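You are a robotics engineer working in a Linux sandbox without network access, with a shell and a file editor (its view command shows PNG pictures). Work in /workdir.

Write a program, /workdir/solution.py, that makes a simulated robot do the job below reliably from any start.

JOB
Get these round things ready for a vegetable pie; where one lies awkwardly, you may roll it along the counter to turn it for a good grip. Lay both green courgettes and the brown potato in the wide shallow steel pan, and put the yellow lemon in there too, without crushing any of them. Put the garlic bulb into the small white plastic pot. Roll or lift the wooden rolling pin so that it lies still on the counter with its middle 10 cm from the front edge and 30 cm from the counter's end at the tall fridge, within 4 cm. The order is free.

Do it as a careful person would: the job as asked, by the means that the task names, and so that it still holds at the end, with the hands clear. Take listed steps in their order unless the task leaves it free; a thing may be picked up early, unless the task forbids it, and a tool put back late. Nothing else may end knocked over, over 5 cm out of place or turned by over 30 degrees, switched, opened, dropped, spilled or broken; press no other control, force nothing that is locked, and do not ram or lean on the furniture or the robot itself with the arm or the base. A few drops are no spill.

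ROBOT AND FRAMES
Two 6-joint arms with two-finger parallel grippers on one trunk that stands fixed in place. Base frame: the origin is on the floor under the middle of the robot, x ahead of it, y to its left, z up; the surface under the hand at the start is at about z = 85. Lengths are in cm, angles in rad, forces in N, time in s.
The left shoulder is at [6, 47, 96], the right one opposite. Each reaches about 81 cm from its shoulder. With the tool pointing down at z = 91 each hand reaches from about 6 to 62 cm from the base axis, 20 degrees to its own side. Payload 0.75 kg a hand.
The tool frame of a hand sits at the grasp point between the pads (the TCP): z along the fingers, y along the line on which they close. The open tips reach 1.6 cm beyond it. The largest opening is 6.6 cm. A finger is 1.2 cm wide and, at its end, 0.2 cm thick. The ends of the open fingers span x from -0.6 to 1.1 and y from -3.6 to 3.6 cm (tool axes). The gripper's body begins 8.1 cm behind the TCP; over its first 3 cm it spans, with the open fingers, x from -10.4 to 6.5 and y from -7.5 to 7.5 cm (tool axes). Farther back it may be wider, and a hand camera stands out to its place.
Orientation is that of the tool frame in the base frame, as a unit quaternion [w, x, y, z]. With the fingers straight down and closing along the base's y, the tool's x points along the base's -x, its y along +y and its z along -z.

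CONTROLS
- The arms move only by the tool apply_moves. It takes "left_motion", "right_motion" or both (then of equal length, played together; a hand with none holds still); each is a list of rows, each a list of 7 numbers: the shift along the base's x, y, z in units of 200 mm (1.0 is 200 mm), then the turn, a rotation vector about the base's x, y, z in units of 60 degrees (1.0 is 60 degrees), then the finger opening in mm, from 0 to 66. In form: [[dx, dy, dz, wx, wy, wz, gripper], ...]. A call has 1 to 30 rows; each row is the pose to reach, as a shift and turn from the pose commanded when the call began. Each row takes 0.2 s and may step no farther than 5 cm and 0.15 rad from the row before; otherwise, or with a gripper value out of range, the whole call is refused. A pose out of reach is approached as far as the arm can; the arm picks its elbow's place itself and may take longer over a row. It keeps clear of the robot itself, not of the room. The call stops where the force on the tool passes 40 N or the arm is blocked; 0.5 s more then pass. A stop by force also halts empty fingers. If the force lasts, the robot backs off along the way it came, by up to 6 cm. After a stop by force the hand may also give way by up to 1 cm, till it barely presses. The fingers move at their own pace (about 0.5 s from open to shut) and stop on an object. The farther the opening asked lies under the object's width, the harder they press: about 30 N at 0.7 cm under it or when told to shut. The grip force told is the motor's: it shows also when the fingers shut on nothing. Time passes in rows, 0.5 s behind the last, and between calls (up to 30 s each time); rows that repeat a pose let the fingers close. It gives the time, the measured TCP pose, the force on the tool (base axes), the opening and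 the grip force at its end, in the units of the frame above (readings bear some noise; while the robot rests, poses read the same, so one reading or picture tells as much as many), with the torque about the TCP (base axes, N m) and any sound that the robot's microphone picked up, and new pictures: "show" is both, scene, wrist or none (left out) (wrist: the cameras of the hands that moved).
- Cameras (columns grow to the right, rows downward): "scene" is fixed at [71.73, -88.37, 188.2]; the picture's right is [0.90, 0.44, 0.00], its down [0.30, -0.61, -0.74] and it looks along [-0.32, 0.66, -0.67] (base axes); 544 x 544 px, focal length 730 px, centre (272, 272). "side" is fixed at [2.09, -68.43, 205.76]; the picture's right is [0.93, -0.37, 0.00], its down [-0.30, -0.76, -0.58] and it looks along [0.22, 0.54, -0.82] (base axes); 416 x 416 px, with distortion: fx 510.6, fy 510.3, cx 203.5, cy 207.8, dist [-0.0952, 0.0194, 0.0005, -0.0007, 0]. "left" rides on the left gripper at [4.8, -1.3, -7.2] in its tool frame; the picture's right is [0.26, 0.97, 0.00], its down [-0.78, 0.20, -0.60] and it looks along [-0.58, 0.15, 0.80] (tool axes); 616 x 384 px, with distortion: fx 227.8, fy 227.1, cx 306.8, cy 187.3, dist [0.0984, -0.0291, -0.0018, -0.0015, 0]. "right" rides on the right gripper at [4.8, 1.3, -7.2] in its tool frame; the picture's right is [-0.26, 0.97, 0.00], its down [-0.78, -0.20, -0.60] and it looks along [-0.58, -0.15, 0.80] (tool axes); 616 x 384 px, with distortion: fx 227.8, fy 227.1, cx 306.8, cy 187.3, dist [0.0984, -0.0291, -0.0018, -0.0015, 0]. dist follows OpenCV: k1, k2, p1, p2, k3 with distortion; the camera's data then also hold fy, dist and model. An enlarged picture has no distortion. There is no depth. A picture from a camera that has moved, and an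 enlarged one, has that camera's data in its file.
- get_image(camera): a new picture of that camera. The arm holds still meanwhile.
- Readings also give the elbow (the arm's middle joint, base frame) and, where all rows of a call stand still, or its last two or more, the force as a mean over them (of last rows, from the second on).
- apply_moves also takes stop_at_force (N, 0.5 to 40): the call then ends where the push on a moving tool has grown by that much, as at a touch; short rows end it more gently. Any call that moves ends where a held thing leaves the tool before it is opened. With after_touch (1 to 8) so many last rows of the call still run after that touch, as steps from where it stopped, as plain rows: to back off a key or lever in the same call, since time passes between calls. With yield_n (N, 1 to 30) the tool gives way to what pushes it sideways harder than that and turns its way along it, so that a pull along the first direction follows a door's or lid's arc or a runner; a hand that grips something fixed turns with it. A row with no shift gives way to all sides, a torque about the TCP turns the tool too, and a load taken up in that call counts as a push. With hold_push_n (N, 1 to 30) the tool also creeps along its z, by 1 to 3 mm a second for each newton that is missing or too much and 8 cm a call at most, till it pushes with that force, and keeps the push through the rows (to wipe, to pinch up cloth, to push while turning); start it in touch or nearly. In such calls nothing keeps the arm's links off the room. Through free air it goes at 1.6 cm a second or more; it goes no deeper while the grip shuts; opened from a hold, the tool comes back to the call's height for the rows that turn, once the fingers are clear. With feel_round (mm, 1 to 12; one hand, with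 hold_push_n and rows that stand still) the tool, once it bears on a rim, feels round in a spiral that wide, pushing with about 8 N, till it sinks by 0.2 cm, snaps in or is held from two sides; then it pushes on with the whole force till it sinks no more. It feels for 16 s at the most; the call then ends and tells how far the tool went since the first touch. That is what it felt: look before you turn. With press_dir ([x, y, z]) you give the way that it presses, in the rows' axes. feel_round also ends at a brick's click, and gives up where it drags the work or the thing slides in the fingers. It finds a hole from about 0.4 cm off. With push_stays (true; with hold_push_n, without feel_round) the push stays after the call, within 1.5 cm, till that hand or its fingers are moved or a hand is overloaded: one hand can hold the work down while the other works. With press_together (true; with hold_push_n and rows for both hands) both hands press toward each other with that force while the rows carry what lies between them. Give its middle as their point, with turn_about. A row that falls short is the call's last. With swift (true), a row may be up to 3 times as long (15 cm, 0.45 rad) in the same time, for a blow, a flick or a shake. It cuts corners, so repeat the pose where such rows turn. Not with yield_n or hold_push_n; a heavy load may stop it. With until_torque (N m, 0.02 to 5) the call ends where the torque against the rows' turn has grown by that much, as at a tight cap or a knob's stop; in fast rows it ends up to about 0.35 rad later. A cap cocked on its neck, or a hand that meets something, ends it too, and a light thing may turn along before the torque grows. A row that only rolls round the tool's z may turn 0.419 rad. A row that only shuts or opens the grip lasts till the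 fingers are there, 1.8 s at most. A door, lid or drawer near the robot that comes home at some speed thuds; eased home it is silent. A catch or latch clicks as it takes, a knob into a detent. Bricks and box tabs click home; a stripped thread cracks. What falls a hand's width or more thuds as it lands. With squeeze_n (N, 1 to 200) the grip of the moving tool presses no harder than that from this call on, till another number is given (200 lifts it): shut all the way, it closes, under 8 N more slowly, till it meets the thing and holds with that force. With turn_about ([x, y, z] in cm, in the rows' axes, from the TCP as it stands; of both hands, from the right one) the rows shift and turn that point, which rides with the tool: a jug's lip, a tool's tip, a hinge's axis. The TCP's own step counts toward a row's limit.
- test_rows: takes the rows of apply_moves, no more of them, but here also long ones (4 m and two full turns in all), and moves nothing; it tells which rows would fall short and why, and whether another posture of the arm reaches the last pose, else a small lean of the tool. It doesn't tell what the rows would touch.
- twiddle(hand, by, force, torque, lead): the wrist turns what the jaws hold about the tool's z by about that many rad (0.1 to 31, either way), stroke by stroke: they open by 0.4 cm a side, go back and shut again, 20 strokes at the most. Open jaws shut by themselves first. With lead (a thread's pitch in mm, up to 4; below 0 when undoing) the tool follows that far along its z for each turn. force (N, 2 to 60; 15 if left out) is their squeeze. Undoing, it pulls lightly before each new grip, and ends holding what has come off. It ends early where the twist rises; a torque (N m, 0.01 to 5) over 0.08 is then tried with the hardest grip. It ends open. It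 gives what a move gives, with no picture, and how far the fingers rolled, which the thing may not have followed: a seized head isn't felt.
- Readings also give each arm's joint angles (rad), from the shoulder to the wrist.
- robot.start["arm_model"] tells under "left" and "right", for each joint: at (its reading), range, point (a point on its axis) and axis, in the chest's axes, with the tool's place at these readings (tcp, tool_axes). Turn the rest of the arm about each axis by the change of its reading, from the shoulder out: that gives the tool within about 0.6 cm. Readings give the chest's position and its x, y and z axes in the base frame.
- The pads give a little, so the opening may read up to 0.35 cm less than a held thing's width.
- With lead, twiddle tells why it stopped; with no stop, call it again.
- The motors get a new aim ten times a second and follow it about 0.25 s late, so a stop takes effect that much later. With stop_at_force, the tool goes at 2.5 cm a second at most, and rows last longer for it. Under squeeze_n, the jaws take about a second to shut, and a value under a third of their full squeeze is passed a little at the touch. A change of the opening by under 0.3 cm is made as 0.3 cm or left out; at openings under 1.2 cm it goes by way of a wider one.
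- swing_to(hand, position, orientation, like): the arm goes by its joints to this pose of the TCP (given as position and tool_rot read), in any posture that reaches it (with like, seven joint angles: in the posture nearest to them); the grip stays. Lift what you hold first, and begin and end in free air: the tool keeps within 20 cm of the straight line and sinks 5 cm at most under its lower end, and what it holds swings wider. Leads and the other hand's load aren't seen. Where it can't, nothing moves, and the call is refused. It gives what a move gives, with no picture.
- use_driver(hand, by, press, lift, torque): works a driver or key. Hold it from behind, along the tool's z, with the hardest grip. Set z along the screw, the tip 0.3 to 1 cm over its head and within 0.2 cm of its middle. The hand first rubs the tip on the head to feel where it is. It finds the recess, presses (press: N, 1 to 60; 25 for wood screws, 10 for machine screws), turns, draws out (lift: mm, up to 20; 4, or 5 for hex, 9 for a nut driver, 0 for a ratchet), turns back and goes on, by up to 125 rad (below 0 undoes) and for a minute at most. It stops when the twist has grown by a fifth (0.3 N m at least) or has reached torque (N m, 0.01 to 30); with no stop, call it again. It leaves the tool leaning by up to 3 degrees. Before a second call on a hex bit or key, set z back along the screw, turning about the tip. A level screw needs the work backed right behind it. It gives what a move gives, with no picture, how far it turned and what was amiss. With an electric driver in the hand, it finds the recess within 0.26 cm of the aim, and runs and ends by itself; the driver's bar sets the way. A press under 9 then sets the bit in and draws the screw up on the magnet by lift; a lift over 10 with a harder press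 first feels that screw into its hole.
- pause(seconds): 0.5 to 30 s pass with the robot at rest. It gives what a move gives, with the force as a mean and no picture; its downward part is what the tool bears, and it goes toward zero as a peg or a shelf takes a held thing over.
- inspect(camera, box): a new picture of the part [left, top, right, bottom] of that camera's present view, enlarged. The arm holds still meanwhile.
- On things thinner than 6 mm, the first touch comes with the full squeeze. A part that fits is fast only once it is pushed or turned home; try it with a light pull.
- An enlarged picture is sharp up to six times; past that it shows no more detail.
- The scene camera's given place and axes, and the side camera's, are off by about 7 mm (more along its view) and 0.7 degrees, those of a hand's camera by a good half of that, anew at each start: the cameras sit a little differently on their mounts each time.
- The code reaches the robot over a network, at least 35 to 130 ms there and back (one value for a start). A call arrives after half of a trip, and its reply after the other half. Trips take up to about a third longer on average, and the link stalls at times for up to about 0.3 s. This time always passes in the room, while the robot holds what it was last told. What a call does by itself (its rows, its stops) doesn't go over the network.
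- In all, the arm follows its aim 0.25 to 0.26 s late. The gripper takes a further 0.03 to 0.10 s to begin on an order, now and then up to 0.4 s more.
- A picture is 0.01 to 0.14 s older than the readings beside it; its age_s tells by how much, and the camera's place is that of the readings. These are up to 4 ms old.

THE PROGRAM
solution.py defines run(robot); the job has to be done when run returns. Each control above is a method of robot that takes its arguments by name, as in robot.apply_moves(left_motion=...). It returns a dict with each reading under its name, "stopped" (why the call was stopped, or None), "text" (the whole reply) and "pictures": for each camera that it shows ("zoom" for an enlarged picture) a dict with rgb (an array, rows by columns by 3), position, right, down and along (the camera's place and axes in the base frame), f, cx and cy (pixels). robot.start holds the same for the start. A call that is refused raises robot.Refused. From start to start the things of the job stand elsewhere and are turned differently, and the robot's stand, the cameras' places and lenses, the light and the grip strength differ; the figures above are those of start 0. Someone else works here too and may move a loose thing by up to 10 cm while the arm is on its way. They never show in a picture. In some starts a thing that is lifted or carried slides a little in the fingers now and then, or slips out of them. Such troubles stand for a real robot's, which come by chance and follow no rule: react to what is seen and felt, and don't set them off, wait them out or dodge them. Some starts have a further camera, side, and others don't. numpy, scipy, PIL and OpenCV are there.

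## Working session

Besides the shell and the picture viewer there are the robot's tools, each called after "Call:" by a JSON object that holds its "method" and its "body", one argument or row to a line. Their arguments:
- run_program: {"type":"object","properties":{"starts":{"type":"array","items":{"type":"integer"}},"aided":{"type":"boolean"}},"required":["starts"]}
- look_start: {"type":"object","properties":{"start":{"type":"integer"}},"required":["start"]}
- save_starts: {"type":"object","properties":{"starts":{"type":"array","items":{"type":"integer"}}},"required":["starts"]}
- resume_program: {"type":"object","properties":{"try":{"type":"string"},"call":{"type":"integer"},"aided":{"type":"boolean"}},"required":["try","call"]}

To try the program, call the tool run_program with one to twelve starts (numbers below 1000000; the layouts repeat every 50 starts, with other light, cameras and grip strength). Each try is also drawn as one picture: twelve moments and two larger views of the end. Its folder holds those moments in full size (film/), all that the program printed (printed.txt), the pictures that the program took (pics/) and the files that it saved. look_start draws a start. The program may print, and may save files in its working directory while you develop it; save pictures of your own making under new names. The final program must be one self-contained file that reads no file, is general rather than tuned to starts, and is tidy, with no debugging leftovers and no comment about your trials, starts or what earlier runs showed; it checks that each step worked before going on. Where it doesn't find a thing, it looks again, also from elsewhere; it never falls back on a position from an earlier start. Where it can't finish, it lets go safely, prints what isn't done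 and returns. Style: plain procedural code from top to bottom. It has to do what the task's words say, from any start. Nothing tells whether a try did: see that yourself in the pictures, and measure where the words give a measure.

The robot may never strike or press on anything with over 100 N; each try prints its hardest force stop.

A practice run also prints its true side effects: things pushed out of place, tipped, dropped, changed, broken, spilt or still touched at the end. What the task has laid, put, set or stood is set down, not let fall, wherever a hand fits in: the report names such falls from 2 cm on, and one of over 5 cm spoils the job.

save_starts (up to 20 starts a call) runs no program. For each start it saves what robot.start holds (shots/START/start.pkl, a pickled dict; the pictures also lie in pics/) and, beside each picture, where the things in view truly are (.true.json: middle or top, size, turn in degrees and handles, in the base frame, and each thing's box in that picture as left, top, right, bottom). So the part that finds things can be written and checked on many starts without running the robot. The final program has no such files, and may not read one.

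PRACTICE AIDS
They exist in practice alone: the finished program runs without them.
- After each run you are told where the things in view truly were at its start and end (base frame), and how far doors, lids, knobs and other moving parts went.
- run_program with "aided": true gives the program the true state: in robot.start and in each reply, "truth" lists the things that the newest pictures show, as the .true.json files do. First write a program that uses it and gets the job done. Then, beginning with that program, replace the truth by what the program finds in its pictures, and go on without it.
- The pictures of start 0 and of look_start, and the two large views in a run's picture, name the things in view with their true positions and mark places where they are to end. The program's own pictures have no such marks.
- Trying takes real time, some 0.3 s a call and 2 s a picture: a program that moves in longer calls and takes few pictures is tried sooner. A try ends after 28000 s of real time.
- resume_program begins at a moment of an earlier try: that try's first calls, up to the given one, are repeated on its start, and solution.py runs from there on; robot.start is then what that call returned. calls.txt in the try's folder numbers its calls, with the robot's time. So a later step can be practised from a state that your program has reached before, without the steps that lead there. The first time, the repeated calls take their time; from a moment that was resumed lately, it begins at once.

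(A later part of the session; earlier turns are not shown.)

Call:
{"method": "run_program", "body": {
  "starts": [1,2,3,4,5,6,7,8,9,10],
  "aided": true
}}

```text
start 1: the program ran to its end; ended at 80 s after 52 calls; force stops 0; side effects: none; picture: runs/003_start1/film.png
truly, at the start (base frame, cm): courgette middle [55.0, -40.1, 87.1], turned 2.0 degrees; wide steel pan middle [60.9, -12.0, 88.2], turned 100.0 degrees; courgette middle [46.0, 10.8, 87.1], turned -178.0 degrees; unpeeled potato middle [29.1, 27.2, 87.4], turned -76.0 degrees; garlic middle [46.5, 31.7, 87.1], turned 51.0 degrees; deli pot middle [67.0, 17.7, 88.1], turned -19.0 degrees; lemon middle [30.5, -34.3, 87.6], turned -76.0 degrees; rolling pin middle [31.1, -7.7, 87.6], turned 89.0 degrees; cooled counter top top [66.0, -45.0, 85.0], turned -90.0 degrees
truly, at the end (base frame, cm): courgette middle [55.0, -40.1, 87.1], turned 2.0 degrees; wide steel pan middle [60.9, -12.0, 88.2], turned 100.0 degrees; courgette middle [46.0, 10.8, 87.1], turned -178.0 degrees; unpeeled potato middle [29.1, 27.2, 87.4], turned -76.0 degrees; garlic middle [46.5, 31.7, 87.1], turned 51.0 degrees; deli pot middle [67.0, 17.7, 88.1], turned -19.0 degrees; lemon middle [30.5, -34.3, 87.6], turned -76.0 degrees; rolling pin middle [31.1, -7.7, 87.6], turned 89.0 degrees; cooled counter top top [66.0, -45.0, 85.0], turned -90.0 degrees
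truly, parts that move: top cold drawer slides from 0 (shut) to 460 (open) mm: 0 at the start, 0 to 0 on the way, 0 at the end
 0.3] [1.7, 0.8, -8.7]
right high rolling pin [31.1 -7.7 99.6  1.6  0.   0. ] err [0.17 0.04 0.69] [ 0.  -1.7  0.6] [-10.7, -18.0, -6.7]
right low rolling pin [31.1 -7.7 94.1  1.6  0.   0. ] err [0.03 0.26 0.28] [ 0.1 -0.4 -0.2] [2.5, 4.1, 6.1]
right None [ 31.1  -7.4 100.4   1.6  -0.   -0. ] err [-0.02 -0.12 -2.06] [-0.1  1.1  1.6] [-3.1, -4.3, -8.8]
right None [ 31.1  -7.6 103.3   1.6   0.    0. ] err [0.08 0.05 0.23] [ 0.  -0.2 -0.2] [-4.8, -7.0, -8.1]
right None [  7.  -26.  112.    1.6   0.    0. ] err [-0.01  0.5   1.5 ] [-0.  -0.8 -1.3] [2.5, 11.2, 8.1]
left calpose [ 44.   22.  100.   -2.5   0.    0. ] err [-0.5   0.22  0.13] [ 0.  -1.  -1.2] [-12.5, 6.8, -3.1]
left None [ 43.5  22.2 100.1  -2.5  -0.   -0. ] err [0.07 0.02 0.  ] [ 0.   0.1 -0. ] [-10.7, 6.9, -1.7]
left None [ 43.6  22.2 100.1  -2.5  -0.   -0. ] err [ 0.03 -0.01  0.01] [0.  0.  0.1] [-10.5, 6.2, -2.3]
left calpose [ 36.    8.  100.   -2.4   0.    0. ] err [ 0.42  0.2  -0.08] [ 0.1  0.1 -0. ] [-12.2, 17.3, -7.1]
left None [36.4  8.2 99.9 -2.4  0.  -0. ] err [-0.03 -0.03 -0.01] [-0.  -0.   0.3] [-2.3, 4.5, 1.1]
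left None [36.4  8.2 99.9 -2.4  0.   0. ] err [ 0.04 -0.05 -0.01] [-0.   0.1 -0. ] [-0.7, 2.2, 2.4]
left survey [ 36.   28.  112.    0.    0.    0.4] err [ 0.57 -0.6  -0.9 ] [-0.8  1.7  1.5] [18.6, -10.3, 6.7]
left high courgette [46.  10.8 99.1  0.   0.   0. ] err [-0.66  0.69  0.67] [ 0.1 -0.5 -0.4] [-16.9, 15.3, -5.8]
left low courgette [46.  10.8 93.6  0.   0.   0. ] err [ 0.07 -0.12  0.41] [-0.1 -0.2 -0.8] [1.7, -2.4, 6.1]
left None [ 46.1  10.7 100.    0.   -0.   -0. ] err [-0.01 -0.09 -0.4 ] [0.  0.1 0.3] [-20.8, 19.5, -7.9]
left high unpeeled potato [29.1 27.2 99.4 -1.3  0.   0. ] err [-0.06 -0.01 -0.1 ] [ 0.2 -1.7  0.9] [9.9, -8.8, 1.7]
left low unpeeled potato [29.1 27.2 93.9 -1.3  0.   0. ] err [-0.05  0.06  0.86] [-0.2  0.9 -1.3] [1.4, 1.1, 5.7]
left None [ 29.   27.3 100.8  -1.3   0.   -0. ] err [-0.07  0.09 -1.19] [ 0.1 -1.1  1.6] [2.4, -1.1, -8.5]
left high garlic [46.5 31.7 99.1  0.9  0.   0. ] err [-0.01 -0.12  0.64] [-0.4  2.2 -1.5] [-15.0, 5.2, -5.4]
left low garlic [46.5 31.7 93.6  0.9  0.   0. ] err [ 0.08 -0.05  0.06] [ 0.2 -0.3 -0.3] [1.3, -2.0, 6.3]
left None [46.6 31.6 99.7  0.9 -0.  -0. ] err [-0.02 -0.02 -1.85] [0.1 2.2 0.9] [1.6, -1.4, -7.7]
left None [ 46.6  31.6 102.8   0.9   0.    0. ] err [ 0.21 -0.07  0.05] [ 0.  -0.2 -0.1] [1.2, 0.8, -7.4]
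left None [  7.   26.  112.   -1.6   0.    0. ] err [-0.07 -0.25  1.81] [ 0.5 -2.8  0.3] [1.7, -7.6, 3.7]

start 2: the program ran to its end; ended at 87 s after 54 calls; force stops 0; side effects: none; picture: runs/003_start2/film.png
truly, at the start (base frame, cm): courgette middle [43.1, -43.9, 87.1], turned -95.0 degrees; wide steel pan middle [55.0, -8.3, 88.2], turned -9.0 degrees; courgette middle [42.4, 16.1, 87.1], turned -174.0 degrees; unpeeled potato middle [26.3, 14.6, 87.4], turned 22.0 degrees; garlic middle [46.4, 32.6, 87.1], turned -85.0 degrees; deli pot middle [62.0, 25.2, 88.1], turned -47.0 degrees; lemon middle [32.2, -39.8, 87.6], turned -13.0 degrees; rolling pin middle [27.7, -13.6, 87.6], turned 93.0 degrees; cooled counter top top [61.0, -40.0, 85.0], turned -90.0 degrees
truly, at the end (base frame, cm): courgette middle [43.1, -43.9, 87.1], turned -95.0 degrees; wide steel pan middle [55.0, -8.3, 88.2], turned -9.0 degrees; courgette middle [42.4, 16.1, 87.1], turned -174.0 degrees; unpeeled potato middle [26.3, 14.6, 87.4], turned 22.0 degrees; garlic middle [46.4, 32.6, 87.1], turned -85.0 degrees; deli pot middle [62.0, 25.2, 88.1], turned -47.0 degrees; lemon middle [32.2, -39.8, 87.6], turned -13.0 degrees; rolling pin middle [27.7, -13.6, 87.6], turned 93.0 degrees; cooled counter top top [61.0, -40.0, 85.0], turned -90.0 degrees
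truly, parts that move: top cold drawer slides from 0 (shut) to 460 (open) mm: 0 at the start, 0 to 0 on the way, 0 at the end
.6   0.    0. ] err [-0.05 -0.14  0.39] [-0.4  1.7 -0.9] [-7.9, -14.6, -7.4]
right low rolling pin [ 27.7 -13.6  94.1   1.6   0.    0. ] err [0.32 0.21 0.44] [ 0.3 -0.4 -0.9] [2.8, 2.7, 7.9]
right None [ 28.  -13.4 100.5   1.6  -0.   -0. ] err [-0.22 -0.18 -2.03] [-0.2  1.6  2.1] [-0.1, -1.5, -10.0]
right None [ 27.8 -13.6 103.5   1.6   0.    0. ] err [0.15 0.32 0.23] [ 0.1  0.  -0. ] [-0.5, -2.1, -9.1]
right None [  7.  -26.  112.    1.6   0.    0. ] err [0.03 0.33 1.46] [ 0.1 -1.8 -1.3] [2.3, 10.6, 8.7]
left calpose [ 44.   22.  100.    1.3   0.    0. ] err [-0.35  0.04 -0.25] [-0.5  0.7 -1.3] [-15.9, 9.4, -6.5]
left None [43.6 22.  99.8  1.3  0.  -0. ] err [0.14 0.12 0.01] [0.2 0.1 0.1] [-6.1, 4.8, -1.0]
left None [43.8 22.2 99.8  1.3  0.  -0. ] err [ 0.   -0.01  0.02] [0. 0. 0.] [-5.5, 3.8, -3.1]
left calpose [ 36.   8. 100.   1.   0.   0.] err [ 0.16 -0.1  -0.27] [ 0.  -0.  -0.3] [-12.9, 18.3, -6.9]
left None [36.2  7.9 99.7  1.  -0.  -0. ] err [ 0.01 -0.03  0.02] [-0.  -0.1  0.1] [-8.9, 12.7, -4.0]
left None [36.2  7.9 99.8  1.  -0.  -0. ] err [ 0.   -0.01  0.  ] [0. 0. 0.] [-0.5, -0.6, 0.8]
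left survey [ 36.   28.  112.    0.    0.    0.4] err [ 0.38 -0.2  -0.92] [0.7 0.6 2.6] [-0.5, -0.7, -8.6]
left high courgette [42.4 16.1 99.1  0.1  0.   0. ] err [-0.49  0.39  1.45] [-0.7 -0.6 -1.5] [2.4, -0.1, 6.3]
left low courgette [42.4 16.1 93.6  0.1  0.   0. ] err [0.03 0.01 0.  ] [-0.4 -0.1 -0.6] [2.0, -3.0, 6.3]
left None [42.4 16.1 99.6  0.1 -0.  -0. ] err [-0.07  0.11 -1.9 ] [0.1 1.6 1.5] [-3.8, 1.8, -8.4]
left high unpeeled potato [26.3 14.6 99.4  0.4  0.   0. ] err [ 0.43 -0.25  0.92] [ 0.3  0.2 -1.3] [9.2, -13.9, 4.1]
left low unpeeled potato [26.3 14.6 93.9  0.4  0.   0. ] err [-0.21 -0.01  1.3 ] [ 0.  -1.9 -0.6] [1.4, -1.1, 6.3]
left None [ 26.1  14.6 101.2   0.4  -0.   -0. ] err [-0.11  0.14 -1.66] [-0.   2.2  0.4] [-0.5, 0.5, -8.7]
left high garlic [46.4 32.6 99.1 -1.5  0.   0. ] err [-0.25 -0.37  1.09] [-0.  -3.1  0.3] [-14.9, 5.1, -3.9]
left low garlic [46.4 32.6 93.6 -1.5  0.   0. ] err [ 0.2  -0.01  0.32] [-0.1  0.1 -0.5] [3.3, -0.5, 5.7]
left None [46.6 32.6 99.9 -1.5  0.  -0. ] err [-0.19  0.05 -2.07] [-0.2 -2.2  0.8] [-0.9, 0.4, -8.5]
left pot [59.2 26.3 99.  -0.4  0.  -0.4] err [0.03 0.37 1.2 ] [1.3 2.4 0.5] [-18.1, 8.2, -3.3]
left None [ 59.2  26.7 105.2  -0.3   0.   -0.4] err [ 0.18 -0.04  0.07] [ 0.2  0.  -0.3] [-22.0, 8.6, -7.8]
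left None [  7.   26.  112.   -1.6   0.    0. ] err [ 0.21 -0.51  0.62] [ 0.2 -0.2 -0.2] [2.2, -9.5, 7.1]

start 3: the program ran to its end; ended at 75 s after 50 calls; force stops 0; side effects: none; picture: runs/003_start3/film.png
truly, at the start (base frame, cm): courgette middle [51.1, -12.4, 87.1], turned 62.0 degrees; wide steel pan middle [47.3, 15.9, 88.2], turned -88.0 degrees; courgette middle [48.9, 40.3, 87.1], turned -12.0 degrees; unpeeled potato middle [26.9, 53.8, 87.4], turned -50.0 degrees; garlic middle [38.5, 47.1, 87.1], turned -80.0 degrees; deli pot middle [57.7, 54.6, 88.1], turned -28.0 degrees; lemon middle [36.4, -22.0, 87.6], turned -179.0 degrees; rolling pin middle [24.4, 22.5, 87.6], turned -89.0 degrees; cooled counter top top [61.0, -35.0, 85.0], turned -90.0 degrees; mince portion middle [56.0, -43.0, 88.9], turned -174.0 degrees; mince portion middle [56.0, -53.0, 88.9], turned 67.0 degrees; mince portion middle [56.0, -63.0, 88.9], turned 56.0 degrees; wiping cloth middle [35.2, -75.1, 85.0], its own corners [[21.3, -64.4, 85.1], [24.2, -88.2, 85.1], [48.2, -85.5, 85.1], [45.4, -61.8, 85.1]], 100% lying open; burger bun middle [68.7, 45.6, 87.1]; prep board middle [61.0, -53.0, 85.9], turned -88.0 degrees
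truly, at the end (base frame, cm): courgette middle [51.1, -12.4, 87.1], turned 62.0 degrees; wide steel pan middle [47.3, 15.9, 88.2], turned -88.0 degrees; courgette middle [48.9, 40.3, 87.1], turned -12.0 degrees; unpeeled potato middle [26.9, 53.8, 87.4], turned -50.0 degrees; garlic middle [38.5, 47.1, 87.1], turned -80.0 degrees; deli pot middle [57.7, 54.6, 88.1], turned -28.0 degrees; lemon middle [36.4, -22.0, 87.6], turned -179.0 degrees; rolling pin middle [24.4, 22.5, 87.6], turned -89.0 degrees; cooled counter top top [61.0, -35.0, 85.0], turned -90.0 degrees
truly, parts that move: top cold drawer slides from 0 (shut) to 460 (open) mm: 0 at the start, 0 to 0 on the way, 0 at the end
    0. ] err [ 0.07  0.09 -0.1 ] [0. 0. 0.] [-1.9, -0.5, -9.9]
right None [  7.  -26.  112.    1.6   0.    0. ] err [0.3  0.36 1.57] [-0.3  1.6 -1.1] [1.2, 9.6, 8.1]
left calpose [ 44.   22.  100.    1.3   0.    0. ] err [-0.47  0.23 -0.18] [-0.5  1.2 -1.5] [-16.6, 9.8, -4.8]
left None [43.5 22.2 99.8  1.3  0.  -0. ] err [ 0.27 -0.1  -0.02] [-0.  -0.3 -0. ] [-0.6, -1.2, 2.6]
left None [43.8 22.1 99.8  1.3  0.  -0. ] err [0.05 0.   0.05] [-0.  -0.   0.2] [-2.6, 0.7, 0.7]
left calpose [ 36.   8. 100.   1.   0.   0.] err [ 0.08  0.19 -0.22] [ 0.3  0.3 -0.3] [-14.0, 20.7, -8.2]
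left None [36.1  8.2 99.8  1.   0.  -0. ] err [ 0.   -0.02  0.  ] [0. 0. 0.] [-4.1, 5.8, -0.2]
left None [36.1  8.2 99.8  1.   0.  -0. ] err [0.02 0.02 0.01] [ 0.   0.1 -0.1] [2.3, -1.7, 1.8]
left survey [ 36.   28.  112.    0.    0.    0.4] err [ 0.46 -0.53 -0.77] [0.4 0.1 2.8] [-4.5, 0.5, -9.7]
left high courgette [48.9 40.3 99.1 -0.2  0.   0. ] err [-0.28  0.19 -0.07] [-0.6 -1.2 -0. ] [19.9, -3.2, 4.0]
left low courgette [48.9 40.3 93.6 -0.2  0.   0. ] err [-0.09  0.15  1.51] [-0.1 -0.3 -1.9] [4.5, 0.7, 6.2]
left None [ 48.8  40.4 101.1  -0.2  -0.   -0. ] err [-0.09  0.02 -2.06] [ 0.  -0.1  2.4] [-2.4, 1.2, -9.7]
left high unpeeled potato [26.9 53.8 99.4 -0.9  0.   0. ] err [0.27 0.01 1.72] [ 0.2 -0.2 -2.5] [11.1, 3.6, 5.0]
left low unpeeled potato [26.9 53.8 93.9 -0.9  0.   0. ] err [-0.25  0.01  0.5 ] [-0.3  0.7 -0.4] [0.7, 1.6, 8.0]
left None [ 26.6  53.8 100.4  -0.9   0.   -0. ] err [-0.27 -0.11 -1.03] [-0.  -1.6  0.7] [-0.7, 1.2, -8.4]
left high garlic [38.5 47.1 99.1 -1.4  0.   0. ] err [-0.17  0.06  0.47] [ 0.6  0.5 -0.3] [-14.0, 0.8, -5.7]
left low garlic [38.5 47.1 93.6 -1.4  0.   0. ] err [0.56 0.05 0.6 ] [-0.4  1.  -0.3] [2.8, 1.1, 6.5]
left None [ 39.1  47.2 100.2  -1.4   0.   -0. ] err [-0.25 -0.01 -1.46] [ 0.1 -2.3  0.4] [-1.1, -0.3, -9.6]
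left pot [54.7 54.2 99.   0.1  0.  -0. ] err [-0.04 -0.19  0.55] [-0.5  2.2  0.5] [-24.3, -3.6, -8.3]
left high rolling pin [24.4 22.5 99.6 -1.6  0.   0. ] err [ 0.48  0.17 -0.04] [ 0.6 -0.9  0.4] [9.9, -10.5, 3.9]
left low rolling pin [24.4 22.5 94.1 -1.6  0.   0. ] err [-0.21  0.04  0.78] [-0.   0.9 -1.4] [2.6, -2.0, 7.1]
left None [ 24.2  22.5 100.9  -1.6   0.   -0. ] err [-0.13  0.21 -1.21] [-0.  -1.3  1.6] [-1.3, 0.5, -10.2]
left None [ 24.1  22.8 104.7  -1.6  -0.    0. ] err [ 0.12 -0.16 -0.05] [0. 0. 0.] [-1.2, 1.3, -9.1]
left None [  7.   26.  112.   -1.6   0.    0. ] err [-0.02 -0.28  0.5 ] [-0.2  1.1  0.1] [1.1, -0.2, -8.4]

start 4: the program ran to its end; ended at 71 s after 47 calls; force stops 0; side effects: none; picture: runs/003_start4/film.png
truly, at the start (base frame, cm): courgette middle [57.6, -10.7, 87.1], turned 171.0 degrees; wide steel pan middle [61.4, 10.5, 88.2], turned 3.0 degrees; courgette middle [63.4, 32.4, 87.1], turned 162.0 degrees; unpeeled potato middle [39.7, 49.5, 87.4], turned 83.0 degrees; garlic middle [47.8, 43.4, 87.1], turned -115.0 degrees; deli pot middle [67.8, 48.0, 88.1], turned -81.0 degrees; lemon middle [41.1, -14.5, 87.6], turned 101.0 degrees; rolling pin middle [38.0, 14.6, 87.6], turned -90.0 degrees; cooled counter top top [71.0, -40.0, 85.0], turned -90.0 degrees; mince portion middle [66.0, -48.0, 88.9], turned -174.0 degrees
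truly, at the end (base frame, cm): courgette middle [57.6, -10.7, 87.1], turned 171.0 degrees; wide steel pan middle [61.4, 10.5, 88.2], turned 3.0 degrees; courgette middle [63.4, 32.4, 87.1], turned 162.0 degrees; unpeeled potato middle [39.7, 49.5, 87.4], turned 83.0 degrees; garlic middle [47.8, 43.4, 87.1], turned -115.0 degrees; deli pot middle [67.8, 48.0, 88.1], turned -81.0 degrees; lemon middle [41.1, -14.5, 87.6], turned 101.0 degrees; rolling pin middle [38.0, 14.6, 87.6], turned -90.0 degrees; cooled counter top top [71.0, -40.0, 85.0], turned -90.0 degrees
truly, parts that move: top cold drawer slides from 0 (shut) to 460 (open) mm: 0 at the start, 0 to 0 on the way, 0 at the end
.4  1.4 -1.5] [-1.7, -0.9, 4.1]
right low lemon [ 41.1 -14.5  94.1   1.8   0.    0. ] err [-0.03  0.03  0.04] [ 0.1  0.3 -0.2] [3.4, 1.3, 6.7]
right None [ 41.1 -14.5 100.1   1.8   0.   -0. ] err [ 0.05  0.05 -1.21] [0.1 1.1 0.6] [-7.9, -7.9, -6.6]
right None [ 41.1 -14.4 103.9   1.8   0.    0. ] err [ 0.02 -0.02  0.67] [ 0.  -0.9 -0.4] [-17.6, -15.2, -9.9]
right None [  7.  -26.  112.    1.6   0.    0. ] err [0.13 0.4  0.23] [ 0.5 -0.8  0.7] [2.2, 10.9, 6.2]
left calpose [ 44.   22.  100.    1.3   0.    0. ] err [-0.31  0.22 -0.13] [-0.8  0.7 -1.5] [-15.0, 9.8, -4.9]
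left None [43.7 22.2 99.9  1.3  0.  -0. ] err [0.15 0.08 0.01] [0.3 0.2 0. ] [-14.8, 9.1, -6.6]
left None [43.8 22.3 99.9  1.3  0.  -0. ] err [ 0.03 -0.01  0.  ] [0. 0. 0.] [-13.4, 8.3, -4.8]
left calpose [ 36.   8. 100.   1.   0.   0.] err [ 0.14  0.1  -0.04] [0.2 0.1 0.1] [-14.3, 18.3, -7.5]
left None [ 36.1   8.1 100.    1.    0.    0. ] err [ 0.02 -0.1  -0.01] [ 0.  -0.   0.2] [-0.3, -0.6, 3.3]
left None [ 36.2   8.  100.    1.    0.    0. ] err [-0.05 -0.01  0.03] [-0.2  0.1 -0.1] [-10.0, 14.6, -4.6]
left survey [ 36.   28.  112.    0.    0.    0.4] err [ 0.47 -0.44 -1.04] [1.  0.3 2.7] [-1.1, -1.1, -10.0]
left high unpeeled potato [39.7 49.5 99.4  1.4  0.   0. ] err [-0.32  0.3   0.75] [-1.3  0.8 -1.9] [15.6, 0.3, 3.8]
left low unpeeled potato [39.7 49.5 93.9  1.4  0.   0. ] err [-0.22  0.11  0.98] [ 0.1 -1.3 -0.8] [2.4, -0.1, 7.8]
left None [ 39.5  49.6 100.9   1.5  -0.   -0. ] err [-0.08 -0.02 -1.37] [0.1 2.2 0.4] [1.0, -0.8, -9.3]
left high garlic [47.8 43.4 99.1  1.1  0.   0. ] err [-0.17  0.16  0.74] [ 0.8 -1.6  0.2] [-16.3, 1.9, -5.0]
left low garlic [47.8 43.4 93.6  1.1  0.   0. ] err [ 0.26 -0.17  0.45] [-0.4 -0.7 -0.4] [2.3, 0.3, 6.8]
left None [ 48.1  43.2 100.    1.1  -0.   -0. ] err [-0.05 -0.04 -2.  ] [-0.   2.2  0.8] [-0.8, -0.1, -8.6]
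left pot [64.8 48.  99.   0.   0.  -0.4] err [-0.18 -0.07  1.19] [-0.9 -2.1  0.5] [-21.7, -0.7, -4.2]
left high rolling pin [38.  14.6 99.6 -1.6  0.   0. ] err [ 0.67  0.03 -1.03] [ 0.3 -1.9  0.4] [15.2, -14.1, 1.4]
left low rolling pin [38.  14.6 94.1 -1.6  0.   0. ] err [-0.33  0.2   0.08] [-0.5 -0.2  0.2] [15.5, -13.4, 0.8]
left None [ 37.7  14.8 100.2  -1.6  -0.    0. ] err [-0.03 -0.04 -0.38] [ 0.  -0.2  0.2] [0.2, 1.3, -9.6]
left None [ 37.6  14.8 104.8  -1.6  -0.    0. ] err [ 0.12 -0.18  0.55] [-0.   0.5 -0.5] [-5.4, 4.3, -8.6]
left None [  7.   26.  112.   -1.6   0.    0. ] err [-0.04 -0.41  1.34] [-0.3  1.5 -0.8] [1.5, -10.4, 7.1]

start 5: the program ran to its end; ended at 81 s after 53 calls; force stops 0; side effects: none; picture: runs/003_start5/film.png
truly, at the start (base frame, cm): courgette middle [57.5, -31.5, 87.1], turned -139.0 degrees; wide steel pan middle [55.5, -2.5, 88.2], turned -78.0 degrees; courgette middle [45.3, 22.1, 87.1], turned 178.0 degrees; unpeeled potato middle [30.3, 24.5, 87.4], turned -75.0 degrees; garlic middle [30.4, 36.3, 87.1], turned -175.0 degrees; deli pot middle [51.2, 40.6, 88.1], turned 52.0 degrees; lemon middle [36.0, -40.8, 87.6], turned -147.0 degrees; rolling pin middle [28.9, -3.0, 87.6], turned -90.0 degrees; cooled counter top top [66.0, -45.0, 85.0], turned -90.0 degrees
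truly, at the end (base frame, cm): courgette middle [57.5, -31.5, 87.1], turned -139.0 degrees; wide steel pan middle [55.5, -2.5, 88.2], turned -78.0 degrees; courgette middle [45.3, 22.1, 87.1], turned 178.0 degrees; unpeeled potato middle [30.3, 24.5, 87.4], turned -75.0 degrees; garlic middle [30.4, 36.3, 87.1], turned -175.0 degrees; deli pot middle [51.2, 40.6, 88.1], turned 52.0 degrees; lemon middle [36.0, -40.8, 87.6], turned -147.0 degrees; rolling pin middle [28.9, -3.0, 87.6], turned -90.0 degrees; cooled counter top top [66.0, -45.0, 85.0], turned -90.0 degrees
truly, parts that move: top cold drawer slides from 0 (shut) to 460 (open) mm: 0 at the start, 0 to 0 on the way, 0 at the end
3.  94.1  1.6  0.   0. ] err [-0.05  0.19  0.5 ] [ 0.2 -0.2 -0.3] [0.4, 1.1, 5.7]
right None [ 28.8  -2.8 100.6   1.6  -0.   -0. ] err [-0.03 -0.09 -1.25] [-0.   0.6  1.2] [-8.0, -14.3, -8.3]
right None [ 28.8  -2.9 104.4   1.6   0.    0. ] err [0.09 0.22 0.78] [ 0.  -0.4 -0.7] [-13.1, -25.7, -12.9]
right None [  7.  -26.  112.    1.6   0.    0. ] err [0.22 0.38 0.29] [ 0.2 -0.3  0.2] [2.2, 12.7, 8.2]
left calpose [ 44.   22.  100.    1.3   0.    0. ] err [-0.45  0.11 -0.03] [-0.6  0.7 -1.3] [-14.2, 9.7, -4.7]
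left None [ 43.6  22.1 100.    1.3   0.   -0. ] err [ 0.09  0.06 -0.02] [-0.  -0.1  0.1] [-8.9, 6.1, -0.3]
left None [ 43.6  22.2 100.    1.3   0.   -0. ] err [ 0.05  0.   -0.06] [ 0.2  0.2 -0. ] [-11.1, 7.6, -4.3]
left calpose [ 36.   8. 100.   1.   0.   0.] err [ 0.18  0.2  -0.17] [ 0.4 -0.  -0.3] [-12.5, 16.7, -7.0]
left None [36.2  8.2 99.8  1.  -0.  -0. ] err [-0.04 -0.05  0.  ] [0.  0.  0.3] [-4.3, 6.2, -0.3]
left None [36.1  8.2 99.8  1.   0.   0. ] err [-0.04 -0.05  0.  ] [-0.   0.1  0.1] [-4.9, 6.8, -0.7]
left survey [ 36.   28.  112.    0.    0.    0.4] err [ 0.49 -0.66 -0.85] [ 0.4 -0.   2.5] [-0.1, -0.8, -7.6]
left high courgette [45.3 22.1 99.1 -0.   0.   0. ] err [-0.38  0.47  1.52] [-0.4 -0.5 -1.6] [3.0, -0.7, 5.9]
left low courgette [45.3 22.1 93.6 -0.   0.   0. ] err [-0.04  0.24 -0.1 ] [ 0.1  0.1 -0.2] [2.4, -0.6, 5.5]
left None [45.3 22.3 99.5 -0.   0.  -0. ] err [-0.19  0.09 -2.16] [-0.   1.2  2.2] [1.3, 1.9, -7.6]
left high unpeeled potato [30.3 24.5 99.4 -1.3  0.   0. ] err [ 0.39 -0.44  1.56] [ 0.3 -2.4 -1.6] [11.6, -9.0, 1.5]
left low unpeeled potato [30.3 24.5 93.9 -1.3  0.   0. ] err [-0.19  0.22  0.93] [-0.5  0.5 -0.9] [1.1, 0.1, 7.3]
left None [ 30.1  24.7 100.8  -1.3   0.   -0. ] err [-0.14  0.05 -1.23] [ 0.  -1.1  1.8] [1.0, -0.4, -7.9]
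left high garlic [30.4 36.3 99.1  0.1  0.   0. ] err [ 0.31 -0.36  0.53] [-0.6  1.7 -0.8] [11.9, -6.3, 2.0]
left low garlic [30.4 36.3 93.6  0.1  0.   0. ] err [-0.27  0.34  0.83] [ 0.5  0.1 -1.1] [0.0, -1.7, 8.0]
left None [ 3.010e+01  3.660e+01  1.004e+02  1.000e-01  0.000e+00 -0.000e+00] err [-0.01  0.11 -1.17] [-0.   0.6  1.5] [0.9, -1.6, -7.9]
left pot [48.2 41.  99.  -0.1  0.  -0. ] err [-0.24 -0.08  0.48] [-0.1 -1.  -1. ] [-15.4, 1.0, -5.7]
left None [ 4.800e+01  4.090e+01  1.045e+02 -1.000e-01 -0.000e+00 -0.000e+00] err [ 0.21 -0.01 -0.26] [-0.1 -0.   0.3] [-12.9, 1.5, -7.7]
left None [  7.   26.  112.   -1.6   0.    0. ] err [ 0.25 -0.64  0.26] [ 0.5 -0.1 -0.2] [2.5, -10.7, 5.7]

start 6: the program ran to its end; ended at 85 s after 54 calls; force stops 0; side effects: none; picture: runs/003_start6/film.png
truly, at the start (base frame, cm): courgette middle [50.5, -25.6, 87.1], turned 12.0 degrees; wide steel pan middle [53.1, -2.5, 88.2], turned 86.0 degrees; courgette middle [48.0, 19.6, 87.1], turned 0.0 degrees; unpeeled potato middle [30.5, 36.9, 87.4], turned 164.0 degrees; garlic middle [40.6, 35.7, 87.1], turned -64.0 degrees; deli pot middle [50.7, 31.6, 88.1], turned 166.0 degrees; lemon middle [27.8, -36.1, 87.6], turned 147.0 degrees; rolling pin middle [31.7, -6.6, 87.6], turned 98.0 degrees; cooled counter top top [66.0, -35.0, 85.0], turned -90.0 degrees; wiping cloth middle [40.2, -75.1, 85.0], its own corners [[26.3, -64.4, 85.1], [29.2, -88.2, 85.1], [53.2, -85.5, 85.1], [50.3, -61.8, 85.1]], 100% lying open; mince portion middle [61.0, -63.0, 88.9], turned 56.0 degrees; mince portion middle [61.0, -53.0, 88.9], turned 67.0 degrees; mince portion middle [61.0, -43.0, 88.9], turned -174.0 degrees; prep board middle [66.0, -53.0, 85.9],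 turned -88.0 degrees; mince portion middle [71.0, -53.0, 88.9], turned -101.0 degrees; burger press ram middle [74.0, -89.0, 105.8], slid to -0.0 (shut 0.0, open 9.7)
truly, at the end (base frame, cm): courgette middle [50.5, -25.6, 87.1], turned 12.0 degrees; wide steel pan middle [53.1, -2.5, 88.2], turned 86.0 degrees; courgette middle [48.0, 19.6, 87.1], turned 0.0 degrees; unpeeled potato middle [30.5, 36.9, 87.4], turned 164.0 degrees; garlic middle [40.6, 35.7, 87.1], turned -64.0 degrees; deli pot middle [50.7, 31.6, 88.1], turned 166.0 degrees; lemon middle [27.8, -36.1, 87.6], turned 147.0 degrees; rolling pin middle [31.7, -6.6, 87.6], turned 98.0 degrees; cooled counter top top [66.0, -35.0, 85.0], turned -90.0 degrees
truly, parts that move: burger press ram slides from 0 (shut) to 97 (open) mm: -0 at the start, -0 to -0 on the way, -0 at the end; top cold drawer slides from 0 (shut) to 460 (open) mm: 0 at the start, 0 to 0 on the way, 0 at the end
4 -0.19  0.11] [-0.3  2.1 -0.1] [-11.3, -17.3, -6.8]
right low rolling pin [31.7 -6.6 94.1  1.7  0.   0. ] err [0.19 0.04 0.49] [ 0.3 -0.  -0.6] [1.3, 1.4, 5.8]
right None [ 31.9  -6.6 100.6   1.7  -0.   -0. ] err [ 0.08  0.09 -0.94] [-0.   0.8  0.8] [-6.6, -12.8, -7.8]
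right None [ 32.   -6.5 104.6   1.7   0.    0. ] err [-0.03  0.07  0.62] [ 0.  -0.5 -0.5] [-12.6, -19.8, -10.9]
right None [  7.  -26.  112.    1.6   0.    0. ] err [0.01 0.65 0.06] [ 0.2 -0.6  0.5] [2.3, 12.1, 6.5]
left calpose [ 44.   22.  100.    1.3   0.    0. ] err [-0.43  0.36 -0.25] [-0.8  1.  -1.3] [-15.6, 10.5, -7.0]
left None [43.6 22.4 99.8  1.3  0.  -0. ] err [0.12 0.13 0.03] [ 0.3 -0.   0.2] [-9.9, 6.1, -2.3]
left None [43.7 22.5 99.8  1.3  0.  -0. ] err [ 0.1  -0.04  0.  ] [0.3 0.2 0. ] [-8.5, 6.5, -3.2]
left calpose [ 36.   8. 100.   1.   0.   0.] err [0.2  0.01 0.04] [ 0.3 -0.1 -0.4] [-14.7, 20.1, -7.9]
left None [ 36.2   8.  100.    1.   -0.   -0. ] err [-0.1  -0.08 -0.03] [-0.1 -0.   0.2] [-0.9, 4.7, 1.6]
left None [ 36.1   7.9 100.    1.   -0.   -0. ] err [ 0.01 -0.01  0.  ] [-0.  -0.1 -0.1] [-5.2, 7.6, -1.0]
left survey [ 36.   28.  112.    0.    0.    0.4] err [ 0.25 -0.66 -0.79] [0.5 0.2 2.6] [1.1, -1.5, -6.6]
left high courgette [48.  19.6 99.1 -0.   0.   0. ] err [-0.38  0.64  1.29] [-1.  -0.4 -1.4] [-4.3, 3.3, 2.8]
left low courgette [48.  19.6 93.6 -0.   0.   0. ] err [-0.11 -0.11 -0.13] [ 0.1 -0.1 -0.7] [3.5, -1.9, 6.3]
left None [47.9 19.5 99.5  0.  -0.  -0. ] err [-0.13  0.01 -1.53] [0.2 0.8 1.4] [-12.9, 7.9, -8.3]
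left high unpeeled potato [30.5 36.9 99.4 -0.3  0.   0. ] err [ 0.61 -0.27  1.08] [-0.1 -0.7 -0.2] [12.5, -6.4, 3.5]
left low unpeeled potato [30.5 36.9 93.9 -0.3  0.   0. ] err [-0.17  0.1   0.97] [-0.1 -0.5 -1.1] [1.5, 1.2, 7.0]
left None [ 30.3  37.  100.9  -0.3  -0.   -0. ] err [-0.28  0.09 -1.23] [-0.1  0.2  1.9] [1.5, -0.9, -9.8]
left high garlic [40.6 35.7 99.1 -1.1  0.   0. ] err [-0.32  0.06  0.49] [ 0.7 -0.6 -1.3] [-14.7, 4.0, -5.4]
left low garlic [40.6 35.7 93.6 -1.1  0.   0. ] err [0.24 0.09 0.47] [-0.5  0.4 -0.6] [2.3, 0.0, 7.4]
left None [ 40.8  35.8 100.1  -1.1   0.   -0. ] err [-0.02 -0.21 -1.48] [ 0.1 -1.6  1.7] [1.1, 1.5, -9.5]
left pot [47.9 32.6 99.  -0.3  0.  -0. ] err [0.19 0.24 0.95] [-0.2  1.5 -1.3] [-17.2, 6.8, -6.7]
left None [ 48.   32.8 105.   -0.3   0.   -0. ] err [ 0.04 -0.03  0.04] [ 0.1 -0.  -0. ] [-19.8, 6.9, -8.8]
left None [  7.   26.  112.   -1.6   0.    0. ] err [ 0.17 -0.61  0.21] [0.3 0.2 0.5] [2.3, -10.3, 5.7]

start 7: the program ran to its end; ended at 78 s after 53 calls; force stops 0; side effects: none; picture: runs/003_start7/film.png
truly, at the start (base frame, cm): courgette middle [51.1, -17.2, 87.1], turned -39.0 degrees; wide steel pan middle [60.1, 7.5, 88.2], turned 0.0 degrees; courgette middle [51.3, 36.7, 87.1], turned 3.0 degrees; unpeeled potato middle [34.0, 49.3, 87.4], turned -105.0 degrees; garlic middle [46.1, 50.4, 87.1], turned -4.0 degrees; deli pot middle [55.7, 50.4, 88.1], turned 98.0 degrees; lemon middle [37.5, -20.9, 87.6], turned -99.0 degrees; rolling pin middle [32.4, 16.0, 87.6], turned 81.0 degrees; cooled counter top top [66.0, -40.0, 85.0], turned -90.0 degrees; mince portion middle [61.0, -48.0, 88.9], turned -174.0 degrees; mince portion middle [61.0, -58.0, 88.9], turned 67.0 degrees
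truly, at the end (base frame, cm): courgette middle [51.1, -17.2, 87.1], turned -39.0 degrees; wide steel pan middle [60.1, 7.5, 88.2], turned 0.0 degrees; courgette middle [51.3, 36.7, 87.1], turned 3.0 degrees; unpeeled potato middle [34.0, 49.3, 87.4], turned -105.0 degrees; garlic middle [46.1, 50.4, 87.1], turned -4.0 degrees; deli pot middle [55.7, 50.4, 88.1], turned 98.0 degrees; lemon middle [37.5, -20.9, 87.6], turned -99.0 degrees; rolling pin middle [32.4, 16.0, 87.6], turned 81.0 degrees; cooled counter top top [66.0, -40.0, 85.0], turned -90.0 degrees
truly, parts that move: top cold drawer slides from 0 (shut) to 460 (open) mm: 0 at the start, 0 to 0 on the way, 0 at the end
7 -0.03] [0. 0. 0.] [1.4, 1.3, -8.2]
right None [  7.  -26.  112.    1.6   0.    0. ] err [-0.17  0.27  1.47] [ 0.1 -1.7 -1.1] [1.2, 10.7, 6.8]
left calpose [ 44.   22.  100.    1.3   0.    0. ] err [-0.39 -0.09 -0.34] [-0.6  1.  -1.5] [-17.8, 10.8, -8.0]
left None [43.6 21.9 99.7  1.3  0.  -0. ] err [ 0.12  0.08 -0.01] [ 0.2 -0.2 -0. ] [-2.0, 1.3, 0.8]
left None [43.7 22.  99.6  1.3  0.  -0. ] err [0.01 0.03 0.01] [ 0.   0.1 -0.1] [-14.9, 9.9, -4.7]
left calpose [ 36.   8. 100.   1.   0.   0.] err [0.06 0.39 0.  ] [ 0.4  0.1 -0.2] [-14.3, 19.6, -8.0]
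left None [ 36.1   8.4 100.    1.    0.   -0. ] err [-0.01 -0.1  -0.05] [-0.  -0.   0.2] [-6.3, 10.3, -3.8]
left None [ 36.    8.3 100.    1.    0.   -0. ] err [0.02 0.02 0.01] [ 0.   0.  -0.2] [-8.4, 12.4, -5.7]
left survey [ 36.   28.  112.    0.    0.    0.4] err [ 0.3  -0.56 -0.65] [ 0.4 -0.   2.7] [-6.8, 1.4, -10.9]
left high courgette [51.3 36.7 99.1  0.1  0.   0. ] err [-0.35  0.26  1.23] [-0.5 -1.  -1.7] [2.7, -1.1, 7.2]
left low courgette [51.3 36.7 93.6  0.1  0.   0. ] err [0.1  0.28 0.26] [ 0.1 -0.1 -0.3] [4.4, -0.5, 7.1]
left None [51.4 37.  99.9  0.1 -0.  -0. ] err [-0.11 -0.03 -2.2 ] [-0.1  0.6  2.3] [-5.8, 1.7, -9.1]
left high unpeeled potato [34.  49.3 99.4  1.3  0.   0. ] err [ 0.4  -0.3   1.27] [-0.3  0.8 -2. ] [14.3, -0.3, 2.5]
left low unpeeled potato [34.  49.3 93.9  1.3  0.   0. ] err [-0.27  0.04  0.82] [ 0.2 -1.  -0.4] [2.9, -0.8, 7.0]
left None [ 33.7  49.3 100.7   1.3  -0.   -0. ] err [-0.28  0.03 -1.22] [0.  1.8 0.6] [0.4, 0.4, -10.5]
left high garlic [46.1 50.4 99.1 -0.1  0.   0. ] err [-0.09 -0.11  0.67] [ 0.2 -2.   0.2] [-17.2, -1.7, -7.4]
left low garlic [46.1 50.4 93.6 -0.1  0.   0. ] err [0.37 0.16 0.43] [-0.4 -0.3 -0.6] [3.2, 1.4, 7.0]
left None [ 46.5  50.6 100.   -0.1  -0.   -0. ] err [-0.1  -0.05 -1.94] [ 0.1 -0.3  2.5] [-2.7, -0.6, -9.5]
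left pot [52.7 50.2 99.   0.1  0.  -0. ] err [-0.3  -0.01  1.18] [-0.1  0.4 -1.6] [-20.9, -1.2, -6.8]
left high rolling pin [32.4 16.  99.6 -1.7  0.   0. ] err [ 0.68  0.04 -0.48] [ 0.6 -1.3  0.2] [14.2, -14.2, 2.8]
left low rolling pin [32.4 16.  94.1 -1.7  0.   0. ] err [-0.25  0.25  0.25] [-0.3  0.3 -0.2] [9.6, -10.9, 3.0]
left None [ 32.2  16.2 100.4  -1.7   0.   -0. ] err [-0.15  0.   -0.87] [-0.1 -0.8  0.7] [-0.4, 2.1, -9.8]
left None [ 32.   16.2 104.5  -1.7  -0.    0. ] err [ 0.13 -0.32  0.01] [0.1 0.1 0.1] [-1.0, 2.8, -9.7]
left None [  7.   26.  112.   -1.6   0.    0. ] err [ 0.1  -0.25  1.65] [-0.1  1.8 -1.1] [2.5, -11.0, 8.2]

start 8: the program ran to its end; ended at 81 s after 53 calls; force stops 0; side effects: none; picture: runs/003_start8/film.png
truly, at the start (base frame, cm): courgette middle [55.5, -27.3, 87.1], turned -12.0 degrees; wide steel pan middle [56.2, 4.3, 88.2], turned -88.0 degrees; courgette middle [37.5, 25.4, 87.1], turned -178.0 degrees; unpeeled potato middle [34.6, 35.7, 87.4], turned 138.0 degrees; garlic middle [42.3, 39.0, 87.1], turned -162.0 degrees; deli pot middle [59.5, 34.8, 88.1], turned -164.0 degrees; lemon middle [34.8, -27.0, 87.6], turned -14.0 degrees; rolling pin middle [33.0, 1.7, 87.6], turned -90.0 degrees; cooled counter top top [66.0, -45.0, 85.0], turned -90.0 degrees
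truly, at the end (base frame, cm): courgette middle [55.5, -27.3, 87.1], turned -12.0 degrees; wide steel pan middle [56.2, 4.3, 88.2], turned -88.0 degrees; courgette middle [37.5, 25.4, 87.1], turned -178.0 degrees; unpeeled potato middle [34.6, 35.7, 87.4], turned 138.0 degrees; garlic middle [42.3, 39.0, 87.1], turned -162.0 degrees; deli pot middle [59.5, 34.8, 88.1], turned -164.0 degrees; lemon middle [34.8, -27.0, 87.6], turned -14.0 degrees; rolling pin middle [33.0, 1.7, 87.6], turned -90.0 degrees; cooled counter top top [66.0, -45.0, 85.0], turned -90.0 degrees
truly, parts that move: top cold drawer slides from 0 (shut) to 460 (open) mm: 0 at the start, 0 to 0 on the way, 0 at the end
0.01] [-0.   0.1 -0.1] [-1.2, -1.5, -9.2]
right None [  7.  -26.  112.    1.6   0.    0. ] err [-0.05  0.45  1.13] [-0.3  1.6 -0.3] [1.3, 7.4, 3.0]
left calpose [ 44.   22.  100.    1.3   0.    0. ] err [-0.31  0.23 -0.24] [-0.5  1.2 -1.1] [-16.6, 10.6, -6.6]
left None [43.7 22.2 99.8  1.3  0.  -0. ] err [ 0.08 -0.01 -0.01] [ 0.2 -0.1  0.1] [-9.1, 4.8, -0.9]
left None [43.8 22.2 99.8  1.3  0.  -0. ] err [-0.03  0.02  0.02] [ 0.   0.2 -0.1] [-7.6, 4.8, -3.8]
left calpose [ 36.   8. 100.   1.   0.   0.] err [ 0.16  0.14 -0.15] [ 0.3 -0.1 -0.1] [-13.1, 18.9, -7.9]
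left None [36.2  8.1 99.8  1.  -0.  -0. ] err [-0.05  0.    0.03] [0.  0.2 0. ] [-10.9, 14.7, -6.2]
left None [36.1  8.1 99.9  1.   0.  -0. ] err [-0.01 -0.02 -0.02] [0. 0. 0.] [-0.9, 0.5, -0.7]
left survey [ 36.   28.  112.    0.    0.    0.4] err [ 0.49 -0.58 -0.83] [ 0.4 -0.   2.6] [-4.7, 1.0, -9.9]
left high courgette [37.5 25.4 99.1  0.   0.   0. ] err [-0.22  0.3   0.41] [-0.9 -0.1 -0.3] [14.5, -8.1, 2.6]
left low courgette [37.5 25.4 93.6  0.   0.   0. ] err [-0.14  0.05  1.18] [ 0.3 -0.7 -1.7] [2.0, -0.9, 7.0]
left None [ 37.4  25.4 100.8   0.   -0.   -0. ] err [-0.15  0.1  -1.69] [0.1 1.4 1.8] [-2.1, 0.8, -8.6]
left high unpeeled potato [34.6 35.7 99.4 -0.7  0.   0. ] err [ 0.31 -0.18  0.89] [ 0.  -2.  -0.6] [12.8, -5.6, 2.7]
left low unpeeled potato [34.6 35.7 93.9 -0.7  0.   0. ] err [-0.2   0.12  0.85] [ 0.1  0.2 -1.2] [3.1, -0.6, 5.6]
left None [ 34.4  35.8 100.8  -0.7   0.   -0. ] err [-0.11  0.04 -1.3 ] [ 0.1 -0.7  1.9] [-0.8, 0.5, -10.0]
left high garlic [42.3 39.  99.1  0.3  0.   0. ] err [-0.2  -0.14  0.68] [-0.7  1.3 -1.5] [-14.3, 3.4, -6.0]
left low garlic [42.3 39.  93.6  0.3  0.   0. ] err [0.21 0.02 0.56] [ 0.5  0.1 -0.7] [3.7, -1.8, 5.9]
left None [ 42.5  39.  100.2   0.3   0.   -0. ] err [-0.13  0.09 -1.66] [-0.  1.  2.] [-1.9, -0.2, -9.4]
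left pot [56.6 35.5 99.  -0.2  0.  -0.4] err [-0.13  0.01  0.79] [-0.4 -1.4 -0.4] [-17.6, 2.9, -3.5]
left high rolling pin [33.   1.7 99.6 -1.6  0.   0. ] err [0.34 0.12 0.13] [-0.  -0.6 -1. ] [-13.7, 23.1, -8.8]
left low rolling pin [33.   1.7 94.1 -1.6  0.   0. ] err [ 0.02 -0.08  0.26] [-0.2  0.2 -0.2] [4.6, -6.5, 6.4]
left None [ 33.    1.6 100.4  -1.6   0.   -0. ] err [ 0.    0.09 -0.43] [ 0.  -0.3  0.3] [-15.4, 25.6, -10.3]
left None [ 33.    1.7 104.9  -1.6  -0.    0. ] err [ 0.06 -0.17  0.14] [0.2 0.1 0.1] [-10.9, 19.3, -8.3]
left None [  7.   26.  112.   -1.6   0.    0. ] err [-0.01 -0.37  0.45] [-0.5  0.3  0. ] [0.8, -10.0, 8.2]

start 9: the program ran to its end; ended at 88 s after 54 calls; force stops 0; side effects: none; picture: runs/003_start9/film.png
truly, at the start (base frame, cm): courgette middle [52.8, -30.9, 87.1], turned -100.0 degrees; wide steel pan middle [60.7, -4.2, 88.2], turned 1.0 degrees; courgette middle [40.5, 18.9, 87.1], turned -178.0 degrees; unpeeled potato middle [33.7, 28.5, 87.4], turned 103.0 degrees; garlic middle [42.0, 28.2, 87.1], turned -131.0 degrees; deli pot middle [60.9, 38.3, 88.1], turned -96.0 degrees; lemon middle [29.4, -45.1, 87.6], turned -167.0 degrees; rolling pin middle [30.8, -7.7, 87.6], turned -76.0 degrees; cooled counter top top [66.0, -45.0, 85.0], turned -90.0 degrees
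truly, at the end (base frame, cm): courgette middle [52.8, -30.9, 87.1], turned -100.0 degrees; wide steel pan middle [60.7, -4.2, 88.2], turned 1.0 degrees; courgette middle [40.5, 18.9, 87.1], turned -178.0 degrees; unpeeled potato middle [33.7, 28.5, 87.4], turned 103.0 degrees; garlic middle [42.0, 28.2, 87.1], turned -131.0 degrees; deli pot middle [60.9, 38.3, 88.1], turned -96.0 degrees; lemon middle [29.4, -45.1, 87.6], turned -167.0 degrees; rolling pin middle [30.8, -7.7, 87.6], turned -76.0 degrees; cooled counter top top [66.0, -45.0, 85.0], turned -90.0 degrees
truly, parts that move: top cold drawer slides from 0 (shut) to 460 (open) mm: 0 at the start, 0 to 0 on the way, 0 at the end
 [ 0.38 -0.27  0.58] [-0.3  0.3 -1.5] [-10.2, -16.0, -6.5]
right low rolling pin [30.8 -7.7 94.1  1.8  0.   0. ] err [-0.02  0.13  0.41] [ 0.3 -0.2 -0.5] [1.8, 1.8, 6.1]
right None [ 30.8  -7.6 100.5   1.8  -0.   -0. ] err [-0.05  0.07 -1.73] [-0.1  1.4  1.4] [-3.8, -5.8, -7.6]
right None [ 30.7  -7.5 103.8   1.8   0.    0. ] err [0.06 0.14 0.52] [ 0.2 -0.5 -0.5] [-7.7, -11.1, -8.0]
right None [  7.  -26.  112.    1.6   0.    0. ] err [-0.2   0.53  0.72] [-0.2 -1.   0.2] [2.3, 10.6, 7.2]
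left calpose [ 44.   22.  100.    1.3   0.    0. ] err [-0.23  0.15 -0.23] [-0.9  0.9 -1.3] [-15.6, 9.8, -7.0]
left None [43.8 22.2 99.8  1.3  0.  -0. ] err [ 0.08  0.05 -0.03] [ 0.4 -0.  -0. ] [-8.3, 6.2, -1.6]
left None [43.8 22.2 99.7  1.3  0.  -0. ] err [0.03 0.02 0.  ] [0.  0.1 0.1] [-7.2, 3.2, -0.1]
left calpose [ 36.   8. 100.   1.   0.   0.] err [ 0.13  0.25 -0.1 ] [0.2 0.  0. ] [-9.0, 14.0, -4.3]
left None [36.1  8.2 99.9  1.   0.   0. ] err [-0.08 -0.04  0.01] [-0.2  0.   0. ] [-3.2, 5.5, 0.5]
left None [36.   8.2 99.9  1.   0.   0. ] err [ 0.   -0.01 -0.01] [0. 0. 0.] [-3.4, 4.4, 0.4]
left survey [ 36.   28.  112.    0.    0.    0.4] err [ 0.4  -0.6  -0.73] [0.5 0.2 2.4] [-2.4, 0.3, -9.0]
left high courgette [40.5 18.9 99.1  0.   0.   0. ] err [-0.17  0.46  0.84] [-0.5 -0.6 -1.4] [6.5, -4.3, 6.4]
left low courgette [40.5 18.9 93.6  0.   0.   0. ] err [-0.21 -0.02  0.42] [-0.2 -0.2 -0.5] [3.5, -1.8, 6.2]
left None [ 40.3  18.9 100.    0.   -0.   -0. ] err [-0.16  0.09 -1.94] [-0.   1.6  1.8] [-2.1, 0.2, -8.3]
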